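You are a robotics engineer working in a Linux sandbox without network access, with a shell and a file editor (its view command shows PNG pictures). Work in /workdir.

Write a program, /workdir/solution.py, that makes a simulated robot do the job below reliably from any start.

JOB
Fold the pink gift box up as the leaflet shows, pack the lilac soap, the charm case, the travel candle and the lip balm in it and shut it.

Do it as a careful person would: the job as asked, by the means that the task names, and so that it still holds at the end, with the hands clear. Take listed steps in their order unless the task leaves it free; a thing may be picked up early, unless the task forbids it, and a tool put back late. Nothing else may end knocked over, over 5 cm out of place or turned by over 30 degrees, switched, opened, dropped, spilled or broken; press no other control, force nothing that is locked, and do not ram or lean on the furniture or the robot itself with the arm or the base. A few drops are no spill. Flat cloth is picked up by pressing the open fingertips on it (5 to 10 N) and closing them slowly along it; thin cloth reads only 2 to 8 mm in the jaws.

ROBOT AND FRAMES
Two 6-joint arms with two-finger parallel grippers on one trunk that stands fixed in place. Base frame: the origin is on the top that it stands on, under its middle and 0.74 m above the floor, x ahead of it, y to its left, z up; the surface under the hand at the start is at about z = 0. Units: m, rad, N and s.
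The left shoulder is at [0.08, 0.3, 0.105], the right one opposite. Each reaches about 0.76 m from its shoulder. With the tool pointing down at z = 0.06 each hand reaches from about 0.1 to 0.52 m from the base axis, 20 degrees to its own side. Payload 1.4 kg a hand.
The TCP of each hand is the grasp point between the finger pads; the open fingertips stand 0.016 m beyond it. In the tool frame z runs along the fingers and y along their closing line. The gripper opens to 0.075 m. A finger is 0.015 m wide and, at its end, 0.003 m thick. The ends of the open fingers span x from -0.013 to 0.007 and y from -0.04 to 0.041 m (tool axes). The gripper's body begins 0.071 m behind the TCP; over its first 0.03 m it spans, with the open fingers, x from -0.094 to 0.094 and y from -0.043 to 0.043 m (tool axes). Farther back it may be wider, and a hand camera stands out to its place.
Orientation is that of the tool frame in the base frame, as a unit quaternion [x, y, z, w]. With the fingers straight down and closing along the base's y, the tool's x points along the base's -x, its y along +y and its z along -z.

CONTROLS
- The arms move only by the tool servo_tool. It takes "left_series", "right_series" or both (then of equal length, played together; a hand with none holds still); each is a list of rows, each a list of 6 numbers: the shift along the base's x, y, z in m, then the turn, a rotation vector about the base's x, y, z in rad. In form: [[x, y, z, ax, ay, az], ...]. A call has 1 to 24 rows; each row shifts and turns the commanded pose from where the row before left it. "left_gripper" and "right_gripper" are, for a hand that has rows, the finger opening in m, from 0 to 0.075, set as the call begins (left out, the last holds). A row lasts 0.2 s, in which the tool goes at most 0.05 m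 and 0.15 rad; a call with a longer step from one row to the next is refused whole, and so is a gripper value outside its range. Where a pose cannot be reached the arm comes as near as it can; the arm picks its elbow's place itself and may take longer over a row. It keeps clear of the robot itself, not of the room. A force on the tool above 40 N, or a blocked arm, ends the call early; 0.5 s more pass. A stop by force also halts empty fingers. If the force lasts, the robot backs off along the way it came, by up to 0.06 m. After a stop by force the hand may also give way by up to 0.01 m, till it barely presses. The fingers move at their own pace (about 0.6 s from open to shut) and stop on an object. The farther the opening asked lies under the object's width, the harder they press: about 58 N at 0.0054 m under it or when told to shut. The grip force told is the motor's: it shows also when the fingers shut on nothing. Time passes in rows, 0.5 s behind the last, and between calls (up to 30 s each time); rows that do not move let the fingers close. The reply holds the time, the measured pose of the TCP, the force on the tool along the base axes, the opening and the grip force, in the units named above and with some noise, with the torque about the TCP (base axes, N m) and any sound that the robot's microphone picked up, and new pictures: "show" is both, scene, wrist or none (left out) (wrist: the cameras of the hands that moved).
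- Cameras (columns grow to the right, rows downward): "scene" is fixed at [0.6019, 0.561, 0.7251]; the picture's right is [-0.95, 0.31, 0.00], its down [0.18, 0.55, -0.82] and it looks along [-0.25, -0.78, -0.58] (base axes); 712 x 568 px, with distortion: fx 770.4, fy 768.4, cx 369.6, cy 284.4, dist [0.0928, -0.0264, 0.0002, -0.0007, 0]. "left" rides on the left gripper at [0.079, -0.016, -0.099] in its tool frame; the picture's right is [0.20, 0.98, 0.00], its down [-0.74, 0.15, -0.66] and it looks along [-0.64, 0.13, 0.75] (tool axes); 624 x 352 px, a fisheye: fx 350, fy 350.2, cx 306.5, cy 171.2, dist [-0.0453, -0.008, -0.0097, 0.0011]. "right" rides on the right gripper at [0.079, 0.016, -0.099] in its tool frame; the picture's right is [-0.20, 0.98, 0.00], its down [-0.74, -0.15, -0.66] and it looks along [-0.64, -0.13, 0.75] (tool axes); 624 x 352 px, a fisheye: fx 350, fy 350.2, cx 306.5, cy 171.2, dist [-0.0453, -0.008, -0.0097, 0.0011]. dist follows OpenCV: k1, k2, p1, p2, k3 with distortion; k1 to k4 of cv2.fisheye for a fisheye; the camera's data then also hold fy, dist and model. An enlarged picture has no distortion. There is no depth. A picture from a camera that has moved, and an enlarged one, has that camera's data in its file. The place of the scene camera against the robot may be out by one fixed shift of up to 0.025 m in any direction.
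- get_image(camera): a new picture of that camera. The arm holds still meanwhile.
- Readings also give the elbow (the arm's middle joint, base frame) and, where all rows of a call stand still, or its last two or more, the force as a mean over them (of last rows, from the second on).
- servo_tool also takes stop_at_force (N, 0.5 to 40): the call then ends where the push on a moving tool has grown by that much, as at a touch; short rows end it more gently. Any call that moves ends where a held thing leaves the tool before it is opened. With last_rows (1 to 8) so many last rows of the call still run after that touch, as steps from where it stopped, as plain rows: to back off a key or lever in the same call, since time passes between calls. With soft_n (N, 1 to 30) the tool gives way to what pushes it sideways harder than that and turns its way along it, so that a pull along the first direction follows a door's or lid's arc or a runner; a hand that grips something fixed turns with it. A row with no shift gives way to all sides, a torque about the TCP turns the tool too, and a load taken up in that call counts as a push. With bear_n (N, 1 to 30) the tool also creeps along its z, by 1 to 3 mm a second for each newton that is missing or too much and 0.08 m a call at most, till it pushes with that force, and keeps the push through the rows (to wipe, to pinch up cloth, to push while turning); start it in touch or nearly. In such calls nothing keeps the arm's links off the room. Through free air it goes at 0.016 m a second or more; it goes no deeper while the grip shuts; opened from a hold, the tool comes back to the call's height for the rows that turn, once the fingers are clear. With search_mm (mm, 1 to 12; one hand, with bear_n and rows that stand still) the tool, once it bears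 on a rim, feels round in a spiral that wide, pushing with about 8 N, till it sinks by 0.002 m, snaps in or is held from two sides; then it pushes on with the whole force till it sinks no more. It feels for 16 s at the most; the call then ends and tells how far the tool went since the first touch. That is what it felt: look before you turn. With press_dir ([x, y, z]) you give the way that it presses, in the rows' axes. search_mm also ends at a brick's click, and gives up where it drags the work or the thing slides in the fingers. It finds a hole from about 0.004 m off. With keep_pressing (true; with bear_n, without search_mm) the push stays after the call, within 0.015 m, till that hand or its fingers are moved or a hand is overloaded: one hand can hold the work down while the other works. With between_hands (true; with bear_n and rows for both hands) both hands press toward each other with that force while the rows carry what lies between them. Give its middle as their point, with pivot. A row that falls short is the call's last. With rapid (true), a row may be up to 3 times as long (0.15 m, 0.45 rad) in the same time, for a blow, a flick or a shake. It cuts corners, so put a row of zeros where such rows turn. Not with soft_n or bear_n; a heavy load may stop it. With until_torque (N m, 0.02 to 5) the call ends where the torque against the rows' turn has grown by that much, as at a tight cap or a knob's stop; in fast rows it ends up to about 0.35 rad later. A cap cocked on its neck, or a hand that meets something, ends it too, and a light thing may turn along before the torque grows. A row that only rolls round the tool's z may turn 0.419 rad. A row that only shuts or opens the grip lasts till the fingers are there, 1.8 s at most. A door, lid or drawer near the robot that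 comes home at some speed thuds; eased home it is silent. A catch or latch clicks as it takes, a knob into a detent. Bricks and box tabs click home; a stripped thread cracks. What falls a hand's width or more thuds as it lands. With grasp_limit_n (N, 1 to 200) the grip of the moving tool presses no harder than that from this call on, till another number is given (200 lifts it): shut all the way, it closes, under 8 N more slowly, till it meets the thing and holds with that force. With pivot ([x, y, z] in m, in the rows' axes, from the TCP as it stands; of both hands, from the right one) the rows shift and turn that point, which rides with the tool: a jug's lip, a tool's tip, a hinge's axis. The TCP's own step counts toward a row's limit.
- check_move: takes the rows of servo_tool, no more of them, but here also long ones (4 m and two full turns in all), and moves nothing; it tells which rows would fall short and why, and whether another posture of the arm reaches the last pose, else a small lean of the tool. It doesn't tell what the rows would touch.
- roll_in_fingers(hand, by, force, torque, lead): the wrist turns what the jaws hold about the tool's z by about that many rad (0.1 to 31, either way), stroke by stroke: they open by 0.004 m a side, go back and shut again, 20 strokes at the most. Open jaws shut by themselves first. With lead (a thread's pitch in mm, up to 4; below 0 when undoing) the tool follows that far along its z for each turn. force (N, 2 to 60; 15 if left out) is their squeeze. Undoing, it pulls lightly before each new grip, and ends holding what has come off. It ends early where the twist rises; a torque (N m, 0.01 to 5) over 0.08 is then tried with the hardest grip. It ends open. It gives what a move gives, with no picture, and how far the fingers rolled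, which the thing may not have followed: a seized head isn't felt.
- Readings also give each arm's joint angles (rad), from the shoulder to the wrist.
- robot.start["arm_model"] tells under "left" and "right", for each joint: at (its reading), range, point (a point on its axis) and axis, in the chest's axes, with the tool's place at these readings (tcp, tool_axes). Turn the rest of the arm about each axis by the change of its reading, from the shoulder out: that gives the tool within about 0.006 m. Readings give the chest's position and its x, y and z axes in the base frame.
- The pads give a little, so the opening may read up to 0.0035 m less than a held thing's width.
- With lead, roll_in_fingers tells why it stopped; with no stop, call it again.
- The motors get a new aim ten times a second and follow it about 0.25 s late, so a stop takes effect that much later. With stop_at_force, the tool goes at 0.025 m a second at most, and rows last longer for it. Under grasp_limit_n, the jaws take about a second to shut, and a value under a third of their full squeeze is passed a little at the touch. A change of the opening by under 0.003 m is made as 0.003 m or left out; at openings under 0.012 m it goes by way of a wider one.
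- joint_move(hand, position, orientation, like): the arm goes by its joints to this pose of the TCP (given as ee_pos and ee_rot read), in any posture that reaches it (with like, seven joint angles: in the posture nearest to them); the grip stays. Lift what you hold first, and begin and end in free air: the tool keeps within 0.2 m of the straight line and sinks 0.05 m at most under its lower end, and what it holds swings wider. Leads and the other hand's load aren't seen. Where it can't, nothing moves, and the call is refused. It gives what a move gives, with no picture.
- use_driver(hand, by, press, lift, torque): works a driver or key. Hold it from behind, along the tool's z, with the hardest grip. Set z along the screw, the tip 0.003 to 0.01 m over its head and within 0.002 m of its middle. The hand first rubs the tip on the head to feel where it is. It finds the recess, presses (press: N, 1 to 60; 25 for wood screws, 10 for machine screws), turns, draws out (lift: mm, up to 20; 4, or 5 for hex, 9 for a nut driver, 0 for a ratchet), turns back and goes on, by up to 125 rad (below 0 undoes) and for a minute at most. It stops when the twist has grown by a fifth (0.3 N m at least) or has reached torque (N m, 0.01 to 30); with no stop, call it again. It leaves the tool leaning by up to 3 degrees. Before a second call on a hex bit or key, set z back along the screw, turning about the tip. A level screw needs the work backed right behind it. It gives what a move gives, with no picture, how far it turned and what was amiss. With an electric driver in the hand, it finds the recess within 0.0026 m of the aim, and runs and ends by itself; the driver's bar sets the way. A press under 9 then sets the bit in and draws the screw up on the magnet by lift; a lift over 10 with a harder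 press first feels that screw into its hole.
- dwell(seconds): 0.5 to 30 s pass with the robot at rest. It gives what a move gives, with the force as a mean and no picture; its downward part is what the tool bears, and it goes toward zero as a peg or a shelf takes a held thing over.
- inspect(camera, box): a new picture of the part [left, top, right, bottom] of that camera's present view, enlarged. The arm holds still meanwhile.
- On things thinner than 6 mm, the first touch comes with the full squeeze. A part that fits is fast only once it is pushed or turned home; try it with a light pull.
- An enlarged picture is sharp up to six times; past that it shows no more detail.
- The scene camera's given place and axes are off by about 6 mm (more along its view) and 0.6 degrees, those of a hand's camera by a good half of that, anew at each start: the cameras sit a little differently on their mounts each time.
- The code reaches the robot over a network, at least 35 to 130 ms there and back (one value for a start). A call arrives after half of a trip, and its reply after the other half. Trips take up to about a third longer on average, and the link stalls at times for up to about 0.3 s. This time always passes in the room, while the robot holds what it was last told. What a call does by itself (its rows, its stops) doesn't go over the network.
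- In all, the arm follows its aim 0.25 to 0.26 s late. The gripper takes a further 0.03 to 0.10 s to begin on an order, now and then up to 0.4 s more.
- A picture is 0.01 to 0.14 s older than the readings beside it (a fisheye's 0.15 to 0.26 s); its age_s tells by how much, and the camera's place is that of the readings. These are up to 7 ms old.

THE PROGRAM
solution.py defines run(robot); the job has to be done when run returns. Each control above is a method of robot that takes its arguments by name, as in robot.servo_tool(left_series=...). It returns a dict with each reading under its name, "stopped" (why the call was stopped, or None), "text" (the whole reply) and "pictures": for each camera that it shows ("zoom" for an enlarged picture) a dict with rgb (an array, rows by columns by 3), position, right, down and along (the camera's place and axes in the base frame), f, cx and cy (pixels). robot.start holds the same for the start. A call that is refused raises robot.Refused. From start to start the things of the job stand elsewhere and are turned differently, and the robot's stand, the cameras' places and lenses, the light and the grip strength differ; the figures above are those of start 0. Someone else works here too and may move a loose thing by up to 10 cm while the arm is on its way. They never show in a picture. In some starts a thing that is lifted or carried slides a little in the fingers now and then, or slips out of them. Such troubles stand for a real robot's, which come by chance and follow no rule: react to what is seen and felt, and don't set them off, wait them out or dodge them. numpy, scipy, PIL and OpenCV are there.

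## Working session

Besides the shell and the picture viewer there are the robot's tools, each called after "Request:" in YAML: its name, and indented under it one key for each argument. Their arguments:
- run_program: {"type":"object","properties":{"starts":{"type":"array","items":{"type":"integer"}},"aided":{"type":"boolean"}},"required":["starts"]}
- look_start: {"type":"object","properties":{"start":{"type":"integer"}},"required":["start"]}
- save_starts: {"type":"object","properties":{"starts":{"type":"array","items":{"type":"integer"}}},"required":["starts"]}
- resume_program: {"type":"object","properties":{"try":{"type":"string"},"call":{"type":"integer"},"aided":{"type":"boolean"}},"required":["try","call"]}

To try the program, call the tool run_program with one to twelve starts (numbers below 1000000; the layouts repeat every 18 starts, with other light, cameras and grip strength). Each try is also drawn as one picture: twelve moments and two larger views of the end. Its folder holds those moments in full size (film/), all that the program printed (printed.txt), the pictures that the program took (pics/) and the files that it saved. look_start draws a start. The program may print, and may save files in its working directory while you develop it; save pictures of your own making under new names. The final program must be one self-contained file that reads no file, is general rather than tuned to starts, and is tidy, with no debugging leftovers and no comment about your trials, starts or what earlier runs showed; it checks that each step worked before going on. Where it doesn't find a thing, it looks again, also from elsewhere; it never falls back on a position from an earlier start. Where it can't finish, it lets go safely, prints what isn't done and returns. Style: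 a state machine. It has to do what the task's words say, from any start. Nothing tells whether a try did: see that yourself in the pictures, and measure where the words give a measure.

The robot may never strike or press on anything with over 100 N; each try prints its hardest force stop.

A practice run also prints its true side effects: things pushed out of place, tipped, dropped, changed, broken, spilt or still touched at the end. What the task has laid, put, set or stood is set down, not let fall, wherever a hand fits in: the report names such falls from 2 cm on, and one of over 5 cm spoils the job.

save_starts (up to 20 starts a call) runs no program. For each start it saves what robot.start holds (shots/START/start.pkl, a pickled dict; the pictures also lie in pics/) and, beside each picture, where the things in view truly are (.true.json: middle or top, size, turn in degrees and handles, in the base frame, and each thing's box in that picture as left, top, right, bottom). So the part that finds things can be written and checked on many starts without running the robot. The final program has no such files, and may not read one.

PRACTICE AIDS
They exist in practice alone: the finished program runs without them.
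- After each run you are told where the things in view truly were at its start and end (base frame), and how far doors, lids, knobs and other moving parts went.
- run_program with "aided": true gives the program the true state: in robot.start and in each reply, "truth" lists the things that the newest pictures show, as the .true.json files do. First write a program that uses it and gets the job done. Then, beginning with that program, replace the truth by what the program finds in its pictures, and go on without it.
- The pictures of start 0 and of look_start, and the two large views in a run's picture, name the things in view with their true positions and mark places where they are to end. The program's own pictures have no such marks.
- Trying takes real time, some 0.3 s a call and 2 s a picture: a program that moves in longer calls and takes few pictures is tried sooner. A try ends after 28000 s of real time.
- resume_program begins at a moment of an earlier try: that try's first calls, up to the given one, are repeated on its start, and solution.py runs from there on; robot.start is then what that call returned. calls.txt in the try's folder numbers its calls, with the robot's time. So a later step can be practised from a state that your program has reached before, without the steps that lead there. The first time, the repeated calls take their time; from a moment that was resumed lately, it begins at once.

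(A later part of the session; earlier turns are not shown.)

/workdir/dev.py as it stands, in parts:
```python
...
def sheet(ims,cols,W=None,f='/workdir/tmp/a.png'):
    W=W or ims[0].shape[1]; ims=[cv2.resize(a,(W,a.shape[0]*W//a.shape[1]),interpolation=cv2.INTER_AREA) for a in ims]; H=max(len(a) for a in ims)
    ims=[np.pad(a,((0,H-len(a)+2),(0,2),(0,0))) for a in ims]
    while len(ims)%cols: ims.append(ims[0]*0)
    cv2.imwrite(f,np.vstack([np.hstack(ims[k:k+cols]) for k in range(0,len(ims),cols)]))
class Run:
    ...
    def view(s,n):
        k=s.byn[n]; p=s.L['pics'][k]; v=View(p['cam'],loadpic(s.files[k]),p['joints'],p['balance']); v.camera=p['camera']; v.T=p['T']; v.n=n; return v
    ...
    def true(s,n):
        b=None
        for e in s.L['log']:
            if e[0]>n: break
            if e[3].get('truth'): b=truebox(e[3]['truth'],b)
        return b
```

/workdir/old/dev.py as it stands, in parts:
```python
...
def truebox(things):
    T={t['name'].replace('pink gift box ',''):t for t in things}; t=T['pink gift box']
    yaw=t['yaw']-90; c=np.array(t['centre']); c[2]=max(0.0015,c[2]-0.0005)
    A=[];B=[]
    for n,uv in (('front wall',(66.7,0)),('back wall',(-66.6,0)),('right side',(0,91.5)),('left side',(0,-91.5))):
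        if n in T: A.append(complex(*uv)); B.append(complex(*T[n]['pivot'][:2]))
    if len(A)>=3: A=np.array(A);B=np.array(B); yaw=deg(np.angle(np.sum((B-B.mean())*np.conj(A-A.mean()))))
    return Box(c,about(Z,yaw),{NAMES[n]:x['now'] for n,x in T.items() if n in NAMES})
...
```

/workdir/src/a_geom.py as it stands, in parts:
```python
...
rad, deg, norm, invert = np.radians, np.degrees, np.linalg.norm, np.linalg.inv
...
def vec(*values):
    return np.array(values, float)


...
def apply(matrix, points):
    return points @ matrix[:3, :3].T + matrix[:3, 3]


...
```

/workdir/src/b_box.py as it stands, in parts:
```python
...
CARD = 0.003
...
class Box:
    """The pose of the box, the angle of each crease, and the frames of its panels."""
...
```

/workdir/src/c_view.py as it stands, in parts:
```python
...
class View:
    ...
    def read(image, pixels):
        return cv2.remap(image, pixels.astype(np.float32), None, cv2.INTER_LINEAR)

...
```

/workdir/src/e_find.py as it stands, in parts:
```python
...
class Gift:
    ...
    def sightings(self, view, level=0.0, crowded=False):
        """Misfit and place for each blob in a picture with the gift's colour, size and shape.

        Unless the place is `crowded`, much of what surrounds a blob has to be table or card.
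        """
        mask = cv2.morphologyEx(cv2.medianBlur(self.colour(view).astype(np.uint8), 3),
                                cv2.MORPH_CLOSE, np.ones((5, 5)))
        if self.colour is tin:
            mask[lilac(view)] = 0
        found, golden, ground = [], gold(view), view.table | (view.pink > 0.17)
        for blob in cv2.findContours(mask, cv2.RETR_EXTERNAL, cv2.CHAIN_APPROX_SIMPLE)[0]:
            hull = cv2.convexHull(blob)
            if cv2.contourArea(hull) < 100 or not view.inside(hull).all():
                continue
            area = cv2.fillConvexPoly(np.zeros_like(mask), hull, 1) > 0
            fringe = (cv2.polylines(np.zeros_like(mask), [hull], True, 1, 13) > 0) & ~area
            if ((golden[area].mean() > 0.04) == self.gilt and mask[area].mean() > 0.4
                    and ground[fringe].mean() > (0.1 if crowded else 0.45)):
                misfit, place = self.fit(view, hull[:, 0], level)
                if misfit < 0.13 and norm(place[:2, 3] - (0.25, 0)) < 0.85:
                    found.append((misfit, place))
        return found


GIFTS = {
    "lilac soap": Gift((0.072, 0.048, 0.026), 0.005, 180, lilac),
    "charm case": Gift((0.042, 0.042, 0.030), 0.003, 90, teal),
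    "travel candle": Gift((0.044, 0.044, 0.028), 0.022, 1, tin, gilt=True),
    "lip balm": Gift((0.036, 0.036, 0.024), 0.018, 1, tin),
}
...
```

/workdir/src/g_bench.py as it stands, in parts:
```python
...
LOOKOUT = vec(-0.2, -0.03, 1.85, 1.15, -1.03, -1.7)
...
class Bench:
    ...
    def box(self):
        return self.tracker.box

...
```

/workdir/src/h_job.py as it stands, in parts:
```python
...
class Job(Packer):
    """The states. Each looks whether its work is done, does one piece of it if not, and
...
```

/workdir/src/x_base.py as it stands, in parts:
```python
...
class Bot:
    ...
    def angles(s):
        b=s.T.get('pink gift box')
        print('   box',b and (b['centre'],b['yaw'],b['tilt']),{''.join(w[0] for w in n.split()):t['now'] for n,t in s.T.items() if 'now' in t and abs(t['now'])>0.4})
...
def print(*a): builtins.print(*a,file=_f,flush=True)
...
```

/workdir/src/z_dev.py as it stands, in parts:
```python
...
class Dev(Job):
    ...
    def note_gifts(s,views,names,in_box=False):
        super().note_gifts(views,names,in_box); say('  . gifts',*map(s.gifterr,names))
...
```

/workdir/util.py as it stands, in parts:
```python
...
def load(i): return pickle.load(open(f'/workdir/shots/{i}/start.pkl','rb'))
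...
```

```bash
cd /workdir && cat tmp/rl.py; python3 - <<'E'
exec(open('/workdir/dev.py').read())
for r in ('068_start1','068_start3','068_start5','068_start8','068_start9','068_start11','068_start13','066_start6','066_start10','066_start12','066_start7','066_start15','066_start16','065'):
    try: R=Run(r)
    except Exception: continue
    b=None; s=''; last=None
    for n,name,k,x in R.L['log']:
        if x.get('truth'): b=truebox(x['truth'],b)
        w=[f for f,_ in x['where']]
        if 'lock_front' in w and name=='servo_tool' and 'look' not in w and 'travel' not in w and 'settle' not in w: s+=' %.0f/%.0f[%d,%.0f]%s'%(b.angles['top'],b.angles['inner'],x['right_wrist_force'][2],x['left_grip_width']*1e3,'*' if x.get('heard') else '')
    if s: print(r[2:3]+r[9:],s,'END %.0f/%.0f'%(b.angles['top'],b.angles['inner']))
E
```

```text
# rl.py RUN [k] : roll+lock trace
exec(open('/workdir/dev.py').read())
for r in sys.argv[1:]:
  r,*k=r.split(':'); R=Run(r); print('##',r); b=None; prev=None
  for n,name,kw,e in R.L['log']:
    if e.get('truth'): b=truebox(e['truth'],b)
    w=[x[0] for x in e['where']]
    if name!='servo_tool' or not ('roll_front' in w or 'lock_front' in w): continue
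    if k and not int(k[0])<=n<=int(k[1]): continue
    S=pickle.loads([s for m,s in R.L['snaps'] if m<=n][-1]); t=Tracker(); t.errors=S['errors']
    B=Box(*[l['found'] for l in R.L['looks'] if l['n']<=n][-1]) if R.L['looks'][0]['n']<=n else Box(*S['box'])
    h='left' if 'left_series' in kw else 'right'
    T=invert(B.place)@t.tool(h,inverse(h,pose(e[h+'_ee_pos'],Rotation.from_quat(e[h+'_ee_rot']).as_matrix()))); wd=e[h+'_grip_width']; a=b.angles
    tips=[np.round(apply(T,vec(0,s*wd/2,TIP))*1e3).astype(int) for s in (1,-1)]
    print(n,h[0],w[-2][:6],'%d,%d|%d,%d v%d'%(tips[0][0],tips[0][2],tips[1][0],tips[1][2],tips[0][1]),'F%d,%d'%tuple((B.place[:3,:3].T@e[h+'_wrist_force'])[::2]),'f%.0f t%.0f i%.0f s%.0f/%.0f e%.0f/%.0f'%tuple(a[x] for x in ('front','top','inner','side+','side-','front ear+','front ear-')),'%.0f,%.0f,%.0f h%.0f'%(*b.centre*1e3,b.heading),e.get('heard') or '')
81  68/112[1,10] 68/112[0,9] 68/112[-1,9] 68/112[6,9] 68/112[13,9] 68/111[19,9] 72/108[24,10] 84/95[24,13]* 84/95[1,13] 84/95[-1,13] 84/95[0,13] 84/95[0,30] 84/95[0,30] END 80/99
83  66/114[1,9] 66/114[0,9] 66/114[0,9] 66/114[7,9] 66/114[12,9] 68/112[17,9] 80/100[24,9]* 80/98[23,13] 80/98[0,13] 80/98[-1,13] 80/98[0,13] 80/98[-1,30] 80/98[-1,30] END 75/103
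85  68/112[3,9] 67/113[0,9] 67/113[-1,9] 68/112[9,9] 68/112[13,9] 68/112[19,9] 78/103[23,9] 84/96[24,13]* 84/96[2,13] 84/96[-1,13] 84/96[-1,13] 84/96[0,30] 84/96[-1,30] END 80/99
88  68/112[3,9] 68/112[0,9] 68/112[0,9] 68/112[7,9] 68/112[13,9] 72/108[19,9] 81/100[25,9]* 82/97[24,13] 83/96[4,13] 83/96[-1,13] 83/96[0,13] 83/96[-1,30] 83/96[-1,30] END 80/99
89  69/111[3,9] 69/111[0,9] 68/111[0,9] 68/112[4,9] 69/111[12,9] 80/100[20,9]* 80/100[25,9] 84/95[25,13] 85/94[3,13] 85/94[-1,13] 85/94[-1,13] 85/94[0,30] 85/94[0,30] END 82/96
811  67/113[4,9] 67/113[0,9] 66/113[-1,9] 67/113[5,9] 67/113[11,9] 68/112[18,9] 81/100[24,9]* 81/98[23,13] 81/98[3,13] 81/98[-2,13] 81/98[0,13] 81/98[-1,30] 81/98[0,30] END 78/101
813  69/111[3,9] 69/111[0,9] 69/111[-1,9] 72/109[4,9] 77/103[10,9] 80/100[18,9]* 82/98[24,9] 90/89[23,13] 90/89[1,13] 90/89[-1,13] 90/89[0,13] 90/89[0,30] 90/89[-1,30] END 87/92
66  68/112[3,9] 67/113[0,9] 67/113[-1,9] 67/113[4,9] 67/113[12,9] 68/112[20,9] 70/111[25,9] 73/107[26,9] 77/104[28,9] 77/103[2,9] 77/103[0,9] 77/103[0,8] 77/103[-1,9] 77/103[5,9] 77/103[13,9] 78/103[20,9] 79/101[24,9] 80/100[27,9]* 86/93[27,20] 88/91[3,20] 88/91[-1,20] 88/91[-1,20] 88/91[0,30] 88/91[0,30] END 85/94
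67  66/114[3,9] 65/115[0,9] 65/115[-1,9] 65/115[5,9] 65/115[12,9] 65/115[19,9] 66/114[24,9] 67/113[26,9] 69/111[29,9] 69/111[4,9] 69/111[-1,9] 69/111[-1,8] 69/111[0,9] 68/112[5,9] 69/111[11,9] 69/111[19,9] 70/110[23,9] 76/104[26,9] 81/100[28,9]* 87/92[28,20] 88/91[2,20] 88/91[-1,20] 88/91[-1,20] 88/91[0,30] 88/91[-1,30] END 86/94
5  68/112[4,9] 68/112[0,9] 68/112[0,9] 68/112[5,9] 69/111[11,9] 73/107[17,9] 81/100[24,9]* 81/99[0,9] 81/99[-1,9] 81/99[-1,9] 81/98[0,30] 81/98[0,30] END 84/95
```

```bash
cd /workdir && cat > tmp/w2.py <<'E'
exec(open('/workdir/dev.py').read())
# LOOKOUT sightings in the box vs truth
class Fake:
    def dwell(s,**k): return pickle.load(open('shots/0/start.pkl','rb'))
ims=[]
for r in sys.argv[1:]:
    R=Run(r); print(r)
    for k,s in R.L['snaps']:
        S=pickle.loads(s)
        if S['state']!='pack' or k not in R.byn or k-1 not in R.byn: continue
        j=Job(Fake()); j.tracker.errors=S['errors']; j.tracker.box=Box(*S['box']); V=[R.view(k-1),R.view(k)]; tb=R.true(k)
        j.note_gifts(V,GIFTS,True); o=''; bad=0
        for n in GIFTS:
            t=apply(invert(tb.place),vec(*V[1].T[n]['centre'])); ins=abs(t[0])<.07 and abs(t[1])<.09
            if n in j.gifts:
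                e=(apply(invert(j.box.place),j.gifts[n][:3,3])-t)[:2]*1e3; o+=' %s %d,%d'%(n[:4],*e.round()); bad|=norm(e)>6
            elif ins: o+=' %s MISS'%n[:4]; bad=1
        if o: print(' ',k,o)
        if bad: ims+=[np.ascontiguousarray(np.asarray(v.lens['rgb'])[:,:,::-1]) for v in V]
if ims: sheet(ims[:8],4,390)
E
python3 tmp/w2.py 068_start{1,3,5,8,9,11,13} | awk '/^068/{printf "\n%s:",$0; next}{printf " |%s",$0}'
```

```text
068_start1: |  371  lila 0,-2 |  394  lila 0,-2 char 1,1 |  418  lila -1,-2 char 0,0 trav 1,1 |  441  lila 0,-2 char 1,1 trav 1,1 lip  0,0 |  455  lila -1,-1 char 1,-2 trav 2,-1 lip  1,-1
068_start3: |  409  lila 0,-1 |  431  lila 0,-1 |  454  lila 0,-1 |  478  lila 0,-3 char 2,1 |  500  lila -1,-1 char 1,-1 trav 1,0 |  522  lila -1,-1 char 1,-1 trav 2,0 lip  0,-1
068_start5: |  449  char 1,-2 |  472  char 1,-2 trav 1,-2 |  497  char 1,-1 trav 1,-1 |  518  char 1,-1 trav 1,-1 lip  0,-1
068_start8: |  372  lila -1,-2 |  396  lila 0,-2 char 1,0 |  416  lila -1,-1 char 1,-2 |  439  lila -1,-3 char 1,1 trav 1,1 |  462  lila -2,-1 char 0,-1 trav 1,-1 |  486  lila -1,-3 char 1,1 trav 2,1 lip  1,1 |  503  lila MISS char 1,0 trav 1,1 lip  1,1 |  518  lila MISS char 0,-1 trav 1,0 lip  0,0 |  531  lila -2,1 char 0,-1 trav 1,-1 lip  1,-1
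068_start9: |  377  lila 0,-1 |  386  lila 1,0 |  422  lila -1,-1 char 0,0 |  445  lila -2,0 char -2,-2 |  470  lila -1,-1 char -1,0 trav 0,2 |  494  lila -1,-3 char -1,1 trav 0,2 lip  -1,2 |  510  lila -3,-2 char -1,0 trav 0,1 lip  -2,2 |  531  lila -1,0 char -1,-2 trav 0,-1 lip  -1,-1 |  546  lila -1,1 char -1,-1 trav 0,-1 lip  -1,-1
068_start11: |  375  lila -2,-2 |  396  lila -1,-2 char 0,-1 |  418  lila -2,-2 char 0,0 trav 1,0 |  442  lila -2,-2 char 0,-1 trav 0,0 |  463  lila -2,-2 char 0,-1 trav 0,0 lip  -1,-1
068_start13: |  404  lila 1,-3 |  428  lila 0,-3 char 2,0 |  453  lila 1,-3 char 2,1 trav 1,2 |  477  lila 0,-3 char 1,1 trav 1,1 lip  0,1 |  494  lila 1,-2 char 1,1 trav 2,1 lip  1,1
```

```bash
cd /workdir && cat > tmp/w3.py <<'E'
exec(open('/workdir/dev.py').read())
exec(open('/workdir/src/e_find.py').read().replace('misfit < 0.13','misfit < 0.4'))
ims=[];F={n:[] for n in GIFTS}
for r in sys.argv[1:]:
    R=Run(r)
    for k,s in R.L['snaps']:
        S=pickle.loads(s)
        if S['state']!='pack' or k not in R.byn or k-1 not in R.byn: continue
        B=Box(*S['box']); V=[R.view(k-1),R.view(k)]; tb=R.true(k)
        for n in GIFTS:
            t=apply(invert(tb.place),vec(*V[1].T[n]['centre']))
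            for v in V:
                for m,p in GIFTS[n].sightings(v,CARD,True):
                    q=apply(invert(B.place),p[:3,3])
                    if norm(q)<0.1 and norm((q-t)[:2])>0.03: F[n].append(round(m,2))
                    elif V[1].T[n]['tilt']>4: print(r,k,v.name,n,V[1].T[n]['tilt'],round(m,2),((q-t)*1e3).round())
        if r[-1]=='8' and k>480: ims+=[np.ascontiguousarray(np.asarray(V[1].lens['rgb'])[:,:,::-1])]
for n in F: print(n,len(F[n]),sorted(F[n])[:12])
sheet(ims[:4],2,624)
E
python3 tmp/w3.py 068_start{1,3,5,8,9,11,13} | sed 's/np.float64//g'
```

```text
068_start8 503 left lilac soap 90 0.14 [ -1.   1. -24.]
068_start8 503 right lilac soap 90 0.19 [  9.   2. -24.]
068_start8 518 left lilac soap 90 0.13 [ -2.   1. -24.]
068_start8 518 right lilac soap 90 0.19 [  8.   4. -24.]
068_start8 531 left lilac soap 90 0.12 [ -1.   1. -24.]
068_start8 531 right lilac soap 90 0.19 [  8.   4. -24.]
lilac soap 0 []
charm case 0 []
travel candle 0 []
lip balm 17 [(0.32), (0.35), (0.35), (0.35), (0.35), (0.36), (0.36), (0.37), (0.37), (0.38), (0.38), (0.38)]
```

View /workdir/tmp/a.png

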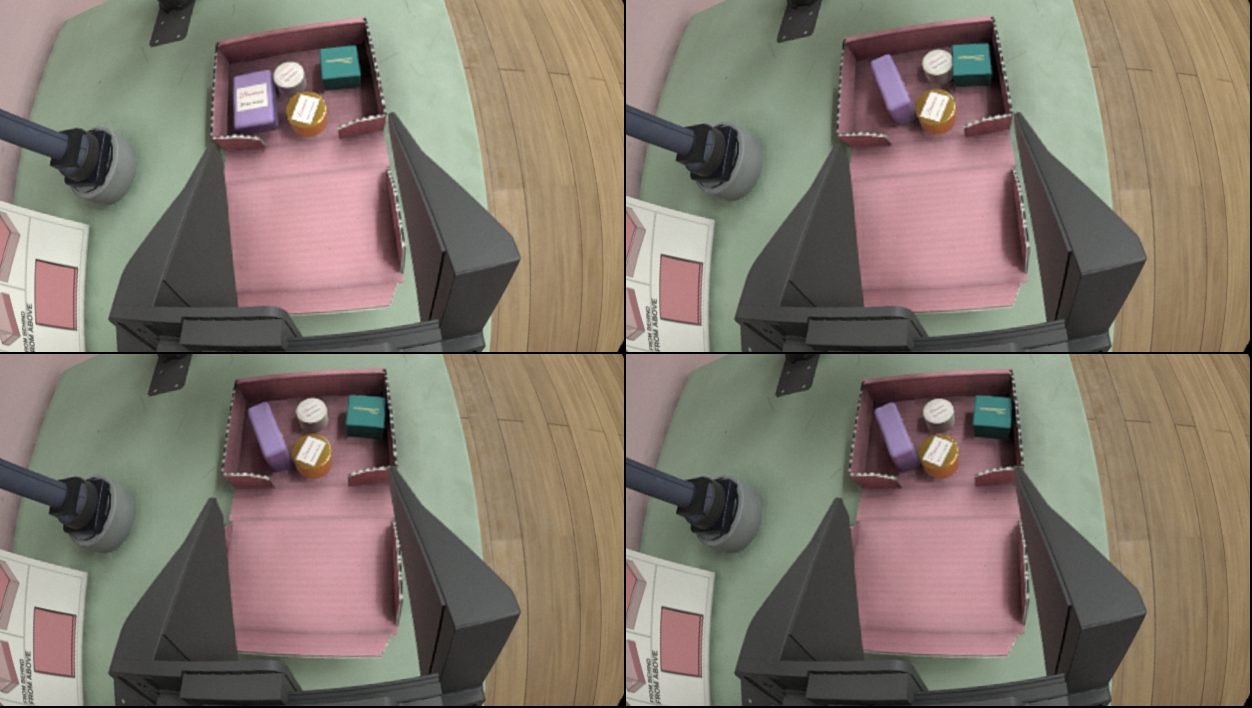

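```bash
cd /workdir && cat ed.py && cat dry.py && cat src/b_box.py | sed -n 60,143p
```

```text
def edit(f,*pairs):
    p='/workdir/src/'+f; s=open(p).read()
    for a,b in zip(pairs[::2],pairs[1::2]):
        if isinstance(a,tuple): i=s.index(a[0]); j=s.index(a[1],i) if a[1] else len(s); s=s[:i]+b+s[j:]
        else: assert s.count(a)==1,(f,a,s.count(a)); s=s.replace(a,b)
    open(p,'w').write(s)
# kinematic dry run of solution.py (dev build): python3 dry.py [start]
import sys,os,numpy as np; sys.path.insert(0,'/workdir'); from util import load,truth
os.chdir('/workdir/tmp'); G={}; exec(compile(open('/workdir/solution.py').read(),'/workdir/solution.py','exec'),G); globals().update({k:v for k,v in G.items() if k[0]!='_'})
exec(open('/workdir/guard.py').read())
OWN={('motor','mast'):.062,('body','mast'):.045,('cam','mast'):.045,('wrist','mast'):.066,('motor','upper'):.094,('motor','foot'):.11,('body','upper'):.09,('body','foot'):.105,('cam','upper'):.065,('cam','foot'):.068}
st=int(sys.argv[1]) if len(sys.argv)>1 else 15
LOW=[]
class Fake:
    Refused=KeyError
    def __init__(s):
        s.start=load(st); s.start['truth']=list(truth(st).values()); s.t=0; s.w={h:.075 for h in HANDS}; s.low=9
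        s.T={h:pose(s.start[h+'_ee_pos'],Rotation.from_quat(s.start[h+'_ee_rot']).as_matrix()) for h in HANDS}
        if SNAP: s.T={h:forward(h,q)[0] for h,q in pickle.loads(base64.b64decode(SNAP))['aim'].items()}; s.start.pop('truth')
    def rep(s):
        r=dict(stopped=None,text='clock',clock=s.t,heard='click')
        for h in HANDS: r.update({h+'_ee_pos':s.T[h][:3,3],h+'_ee_rot':Rotation.from_matrix(s.T[h][:3,:3]).as_quat(),h+'_grip_width':max(s.w[h],.008),h+'_wrist_force':[0,0,0]})
        return r
    def dwell(s,seconds): s.t+=seconds; return s.rep()
    def get_image(s,camera): return dict(pictures=s.start['pictures'])
    def inspect(s,**k): return {}
    def servo_tool(s,**k):
        n=max(len(k.get(h+'_series',())) for h in HANDS); W={}
        for i in range(n):
            for h in HANDS:
                s.w[h]=k.get(h+'_gripper',s.w[h])
                if h+'_series' not in k: continue
                row=np.array(k[h+'_series'][i]); assert norm(row[:3])<=.05 and norm(row[3:])<=.15,row
                s.T[h]=motion(row,s.T[h][:3,3])@s.T[h]; q=inverse(h,s.T[h]); LOW.append((h,q,[f.name for f in traceback.extract_stack()[5:6]]))
                if apply(s.T[h],HAND_HULL[2:])[:,2].min()<-0.013 and traceback.extract_stack()[5].name!='lift_sides': W['low',h]=round(float(min(W.get(('low',h),9),apply(s.T[h],HAND_HULL[2:])[:,2].min())),3)
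                if slack(q)<0.001: W['tight',h]=q.round(2)
                if room(h,q)<0.004: W[h,"room"]=round(min(float(room(h,q)),W.get((h,"room"),9)),3)
                for kk,d in ():
                    if d<OWN[kk]: W[h,kk]=round(min(float(d),W.get((h,kk),9)),3)
            R=dict(motor=.04,body=.025,cam=.025,wrist=.05,fore=.04)
            for kk,d in dists(*[inverse(h,s.T[h]) for h in HANDS]).items():
                d=float(d-R[kk[0]]-R[kk[1]])
                if d<0.025: W[kk]=round(min(d,W.get(kk,9)),3)
        if W and (len(sys.argv)<4 or traceback.extract_stack()[5].name not in('roll_front','raise_front','lock_front')): G['say']('   warn',[f.name for f in traceback.extract_stack()[5:-3]],W)
        s.t+=.6+.2*n; return s.rep()
TR=truth(st); TB=truebox(TR.values()); EDGE=float(sys.argv[2]) if len(sys.argv)>2 else 0.42
if 'lilac soap' not in TR: TR['lilac soap']=dict(centre=[.2,-.2,.013],yaw=30)
G['Bench'].glance=lambda s,*h,**k:[]; Dev.zoom=Dev.note=lambda s,*a,**k:None; Tracker.observe=lambda s,*a:1; Tracker.locate=lambda s,v:s.expect(TB); G['front_edge']=lambda v:EDGE
y0=TB.centre[1]; bare=((CELLS[...,0]<EDGE)&(abs(CELLS[...,1]-y0)<0.65)).astype(np.uint8); G['bare_table']=lambda v:bare
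def ng(s,v,names,in_box=False): s.gifts.update({n:pose((*TR[n]['centre'][:2],0),about(Z,TR[n]['yaw']+90)) for n in names if not in_box})
Dev.note_gifts=ng; Dev.check_load=lambda s:None; Dev.sight=lambda s,h,n,p,t:p
if 'SEED' in os.environ:
    ti=Tracker.__init__
    def init(s):
        ti(s); g=np.random.default_rng(int(os.environ['SEED']))
        for k in (0,18): s.errors[k:k+6]=rad(g.normal(size=6)*vec(.6,.5,1.2,2.8,1.8,3.2))
    Tracker.__init__=init
F=Fake(); G['run'](F); pickle.dump(LOW,open('low.pkl','wb'))
print(''.join(l for l in open('out.txt') if len(sys.argv)<4 and not l.startswith('  .') or l[:4] in('   w','!! T','!! C','== E')),end='')
                                       (outward[0], s * outward[1]),
                                       [(u, s * v) for u, v in outline], cuts)
    return panels


def hangs_on(name, crease):
    return name is not None and (name == crease or hangs_on(PANELS[name].parent, crease))


PANELS = make_panels()
CREASES = list(PANELS)[1:]
RIM_CUT = np.concatenate([panel.cut for panel in PANELS.values()])
RIM_HANGS = np.array([[hangs_on(name, crease) for crease in CREASES]
                      for name, panel in PANELS.items() for _ in panel.rim])


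def lying(x, y, heading):
    return pose((x, y, CARD / 2), about(Z, heading))


class Box:
    """The pose of the box, the angle of each crease, and the frames of its panels."""

    def __init__(self, place, angles=()):
        self.place, self.centre, self.heading = place, place[:3, 3], bearing(place[:, 0])
        self.angles = {**dict.fromkeys(CREASES, 0.0), **dict(angles)}
        self.frames = {"base": place}
        for name in CREASES:
            panel = PANELS[name]
            fold = motion(np.r_[ORIGIN, panel.axis * rad(self.angles[name])], panel.hinge)
            self.frames[name] = self.frames[panel.parent] @ fold

    def folded(self, angles):
        return Box(self.place, {**self.angles, **angles})

    def placed(self, place):
        return Box(place, self.angles)

    def raised(self, height):
        return self.placed(pose(height * Z) @ self.place)

    def stages(self, goal):
        """Small steps from this state to another."""
        change = {name: goal.angles[name] - self.angles[name] for name in CREASES}
        step = difference(self.place, goal.place)
        amount = max(norm(step[:3]) / 0.04, norm(step[3:]) / 0.14,
                     max(abs(a) for a in change.values()) / 8)
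        return [Box(blend(self.place, goal.place, share),
                    {name: self.angles[name] + share * change[name] for name in CREASES})
                for share in shares(amount)]

    def hinge(self, name):
        """A point on a crease, and its direction."""
        frame, panel = self.frames[name], PANELS[name]
        return apply(frame, panel.hinge), frame[:3, :3] @ panel.axis

    def corners(self):
        return np.concatenate([apply(self.frames[n], p.outline) for n, p in PANELS.items()])

    def rim(self):
        """Points on all edges, with the outward direction and the panel's normal at each."""
        parts = []
        for name, frame in self.frames.items():
            points, outward = np.moveaxis(PANELS[name].rim @ frame[:3, :3].T, 1, 0)
            parts.append([points + frame[:3, 3], outward, np.zeros_like(points) + frame[:3, 2]])
        return np.concatenate(parts, 1)

    def covers(self, eye, points):
        """Which of the points have card before or behind them as seen from the eye."""
        return self.hides(eye, eye + 5 * (points - eye))

    def hides(self, eye, points):
        """Which of the points lie behind some panel as seen from the eye."""
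        hidden = np.zeros(len(points), bool)
        for name, frame in self.frames.items():
            panel, back = PANELS[name], invert(frame)
            start, ends = apply(back, eye), apply(back, points)
            crossing = ends[:, 2] * np.sign(start[2]) < -CARD / 4
            share = start[2] / np.where(crossing, start[2] - ends[:, 2], 1.0)
            hits = start + share[:, None] * (ends - start)
            hidden |= crossing & ((hits @ panel.normals.T - panel.bounds).max(1) < CARD / 2)
        return hidden
```

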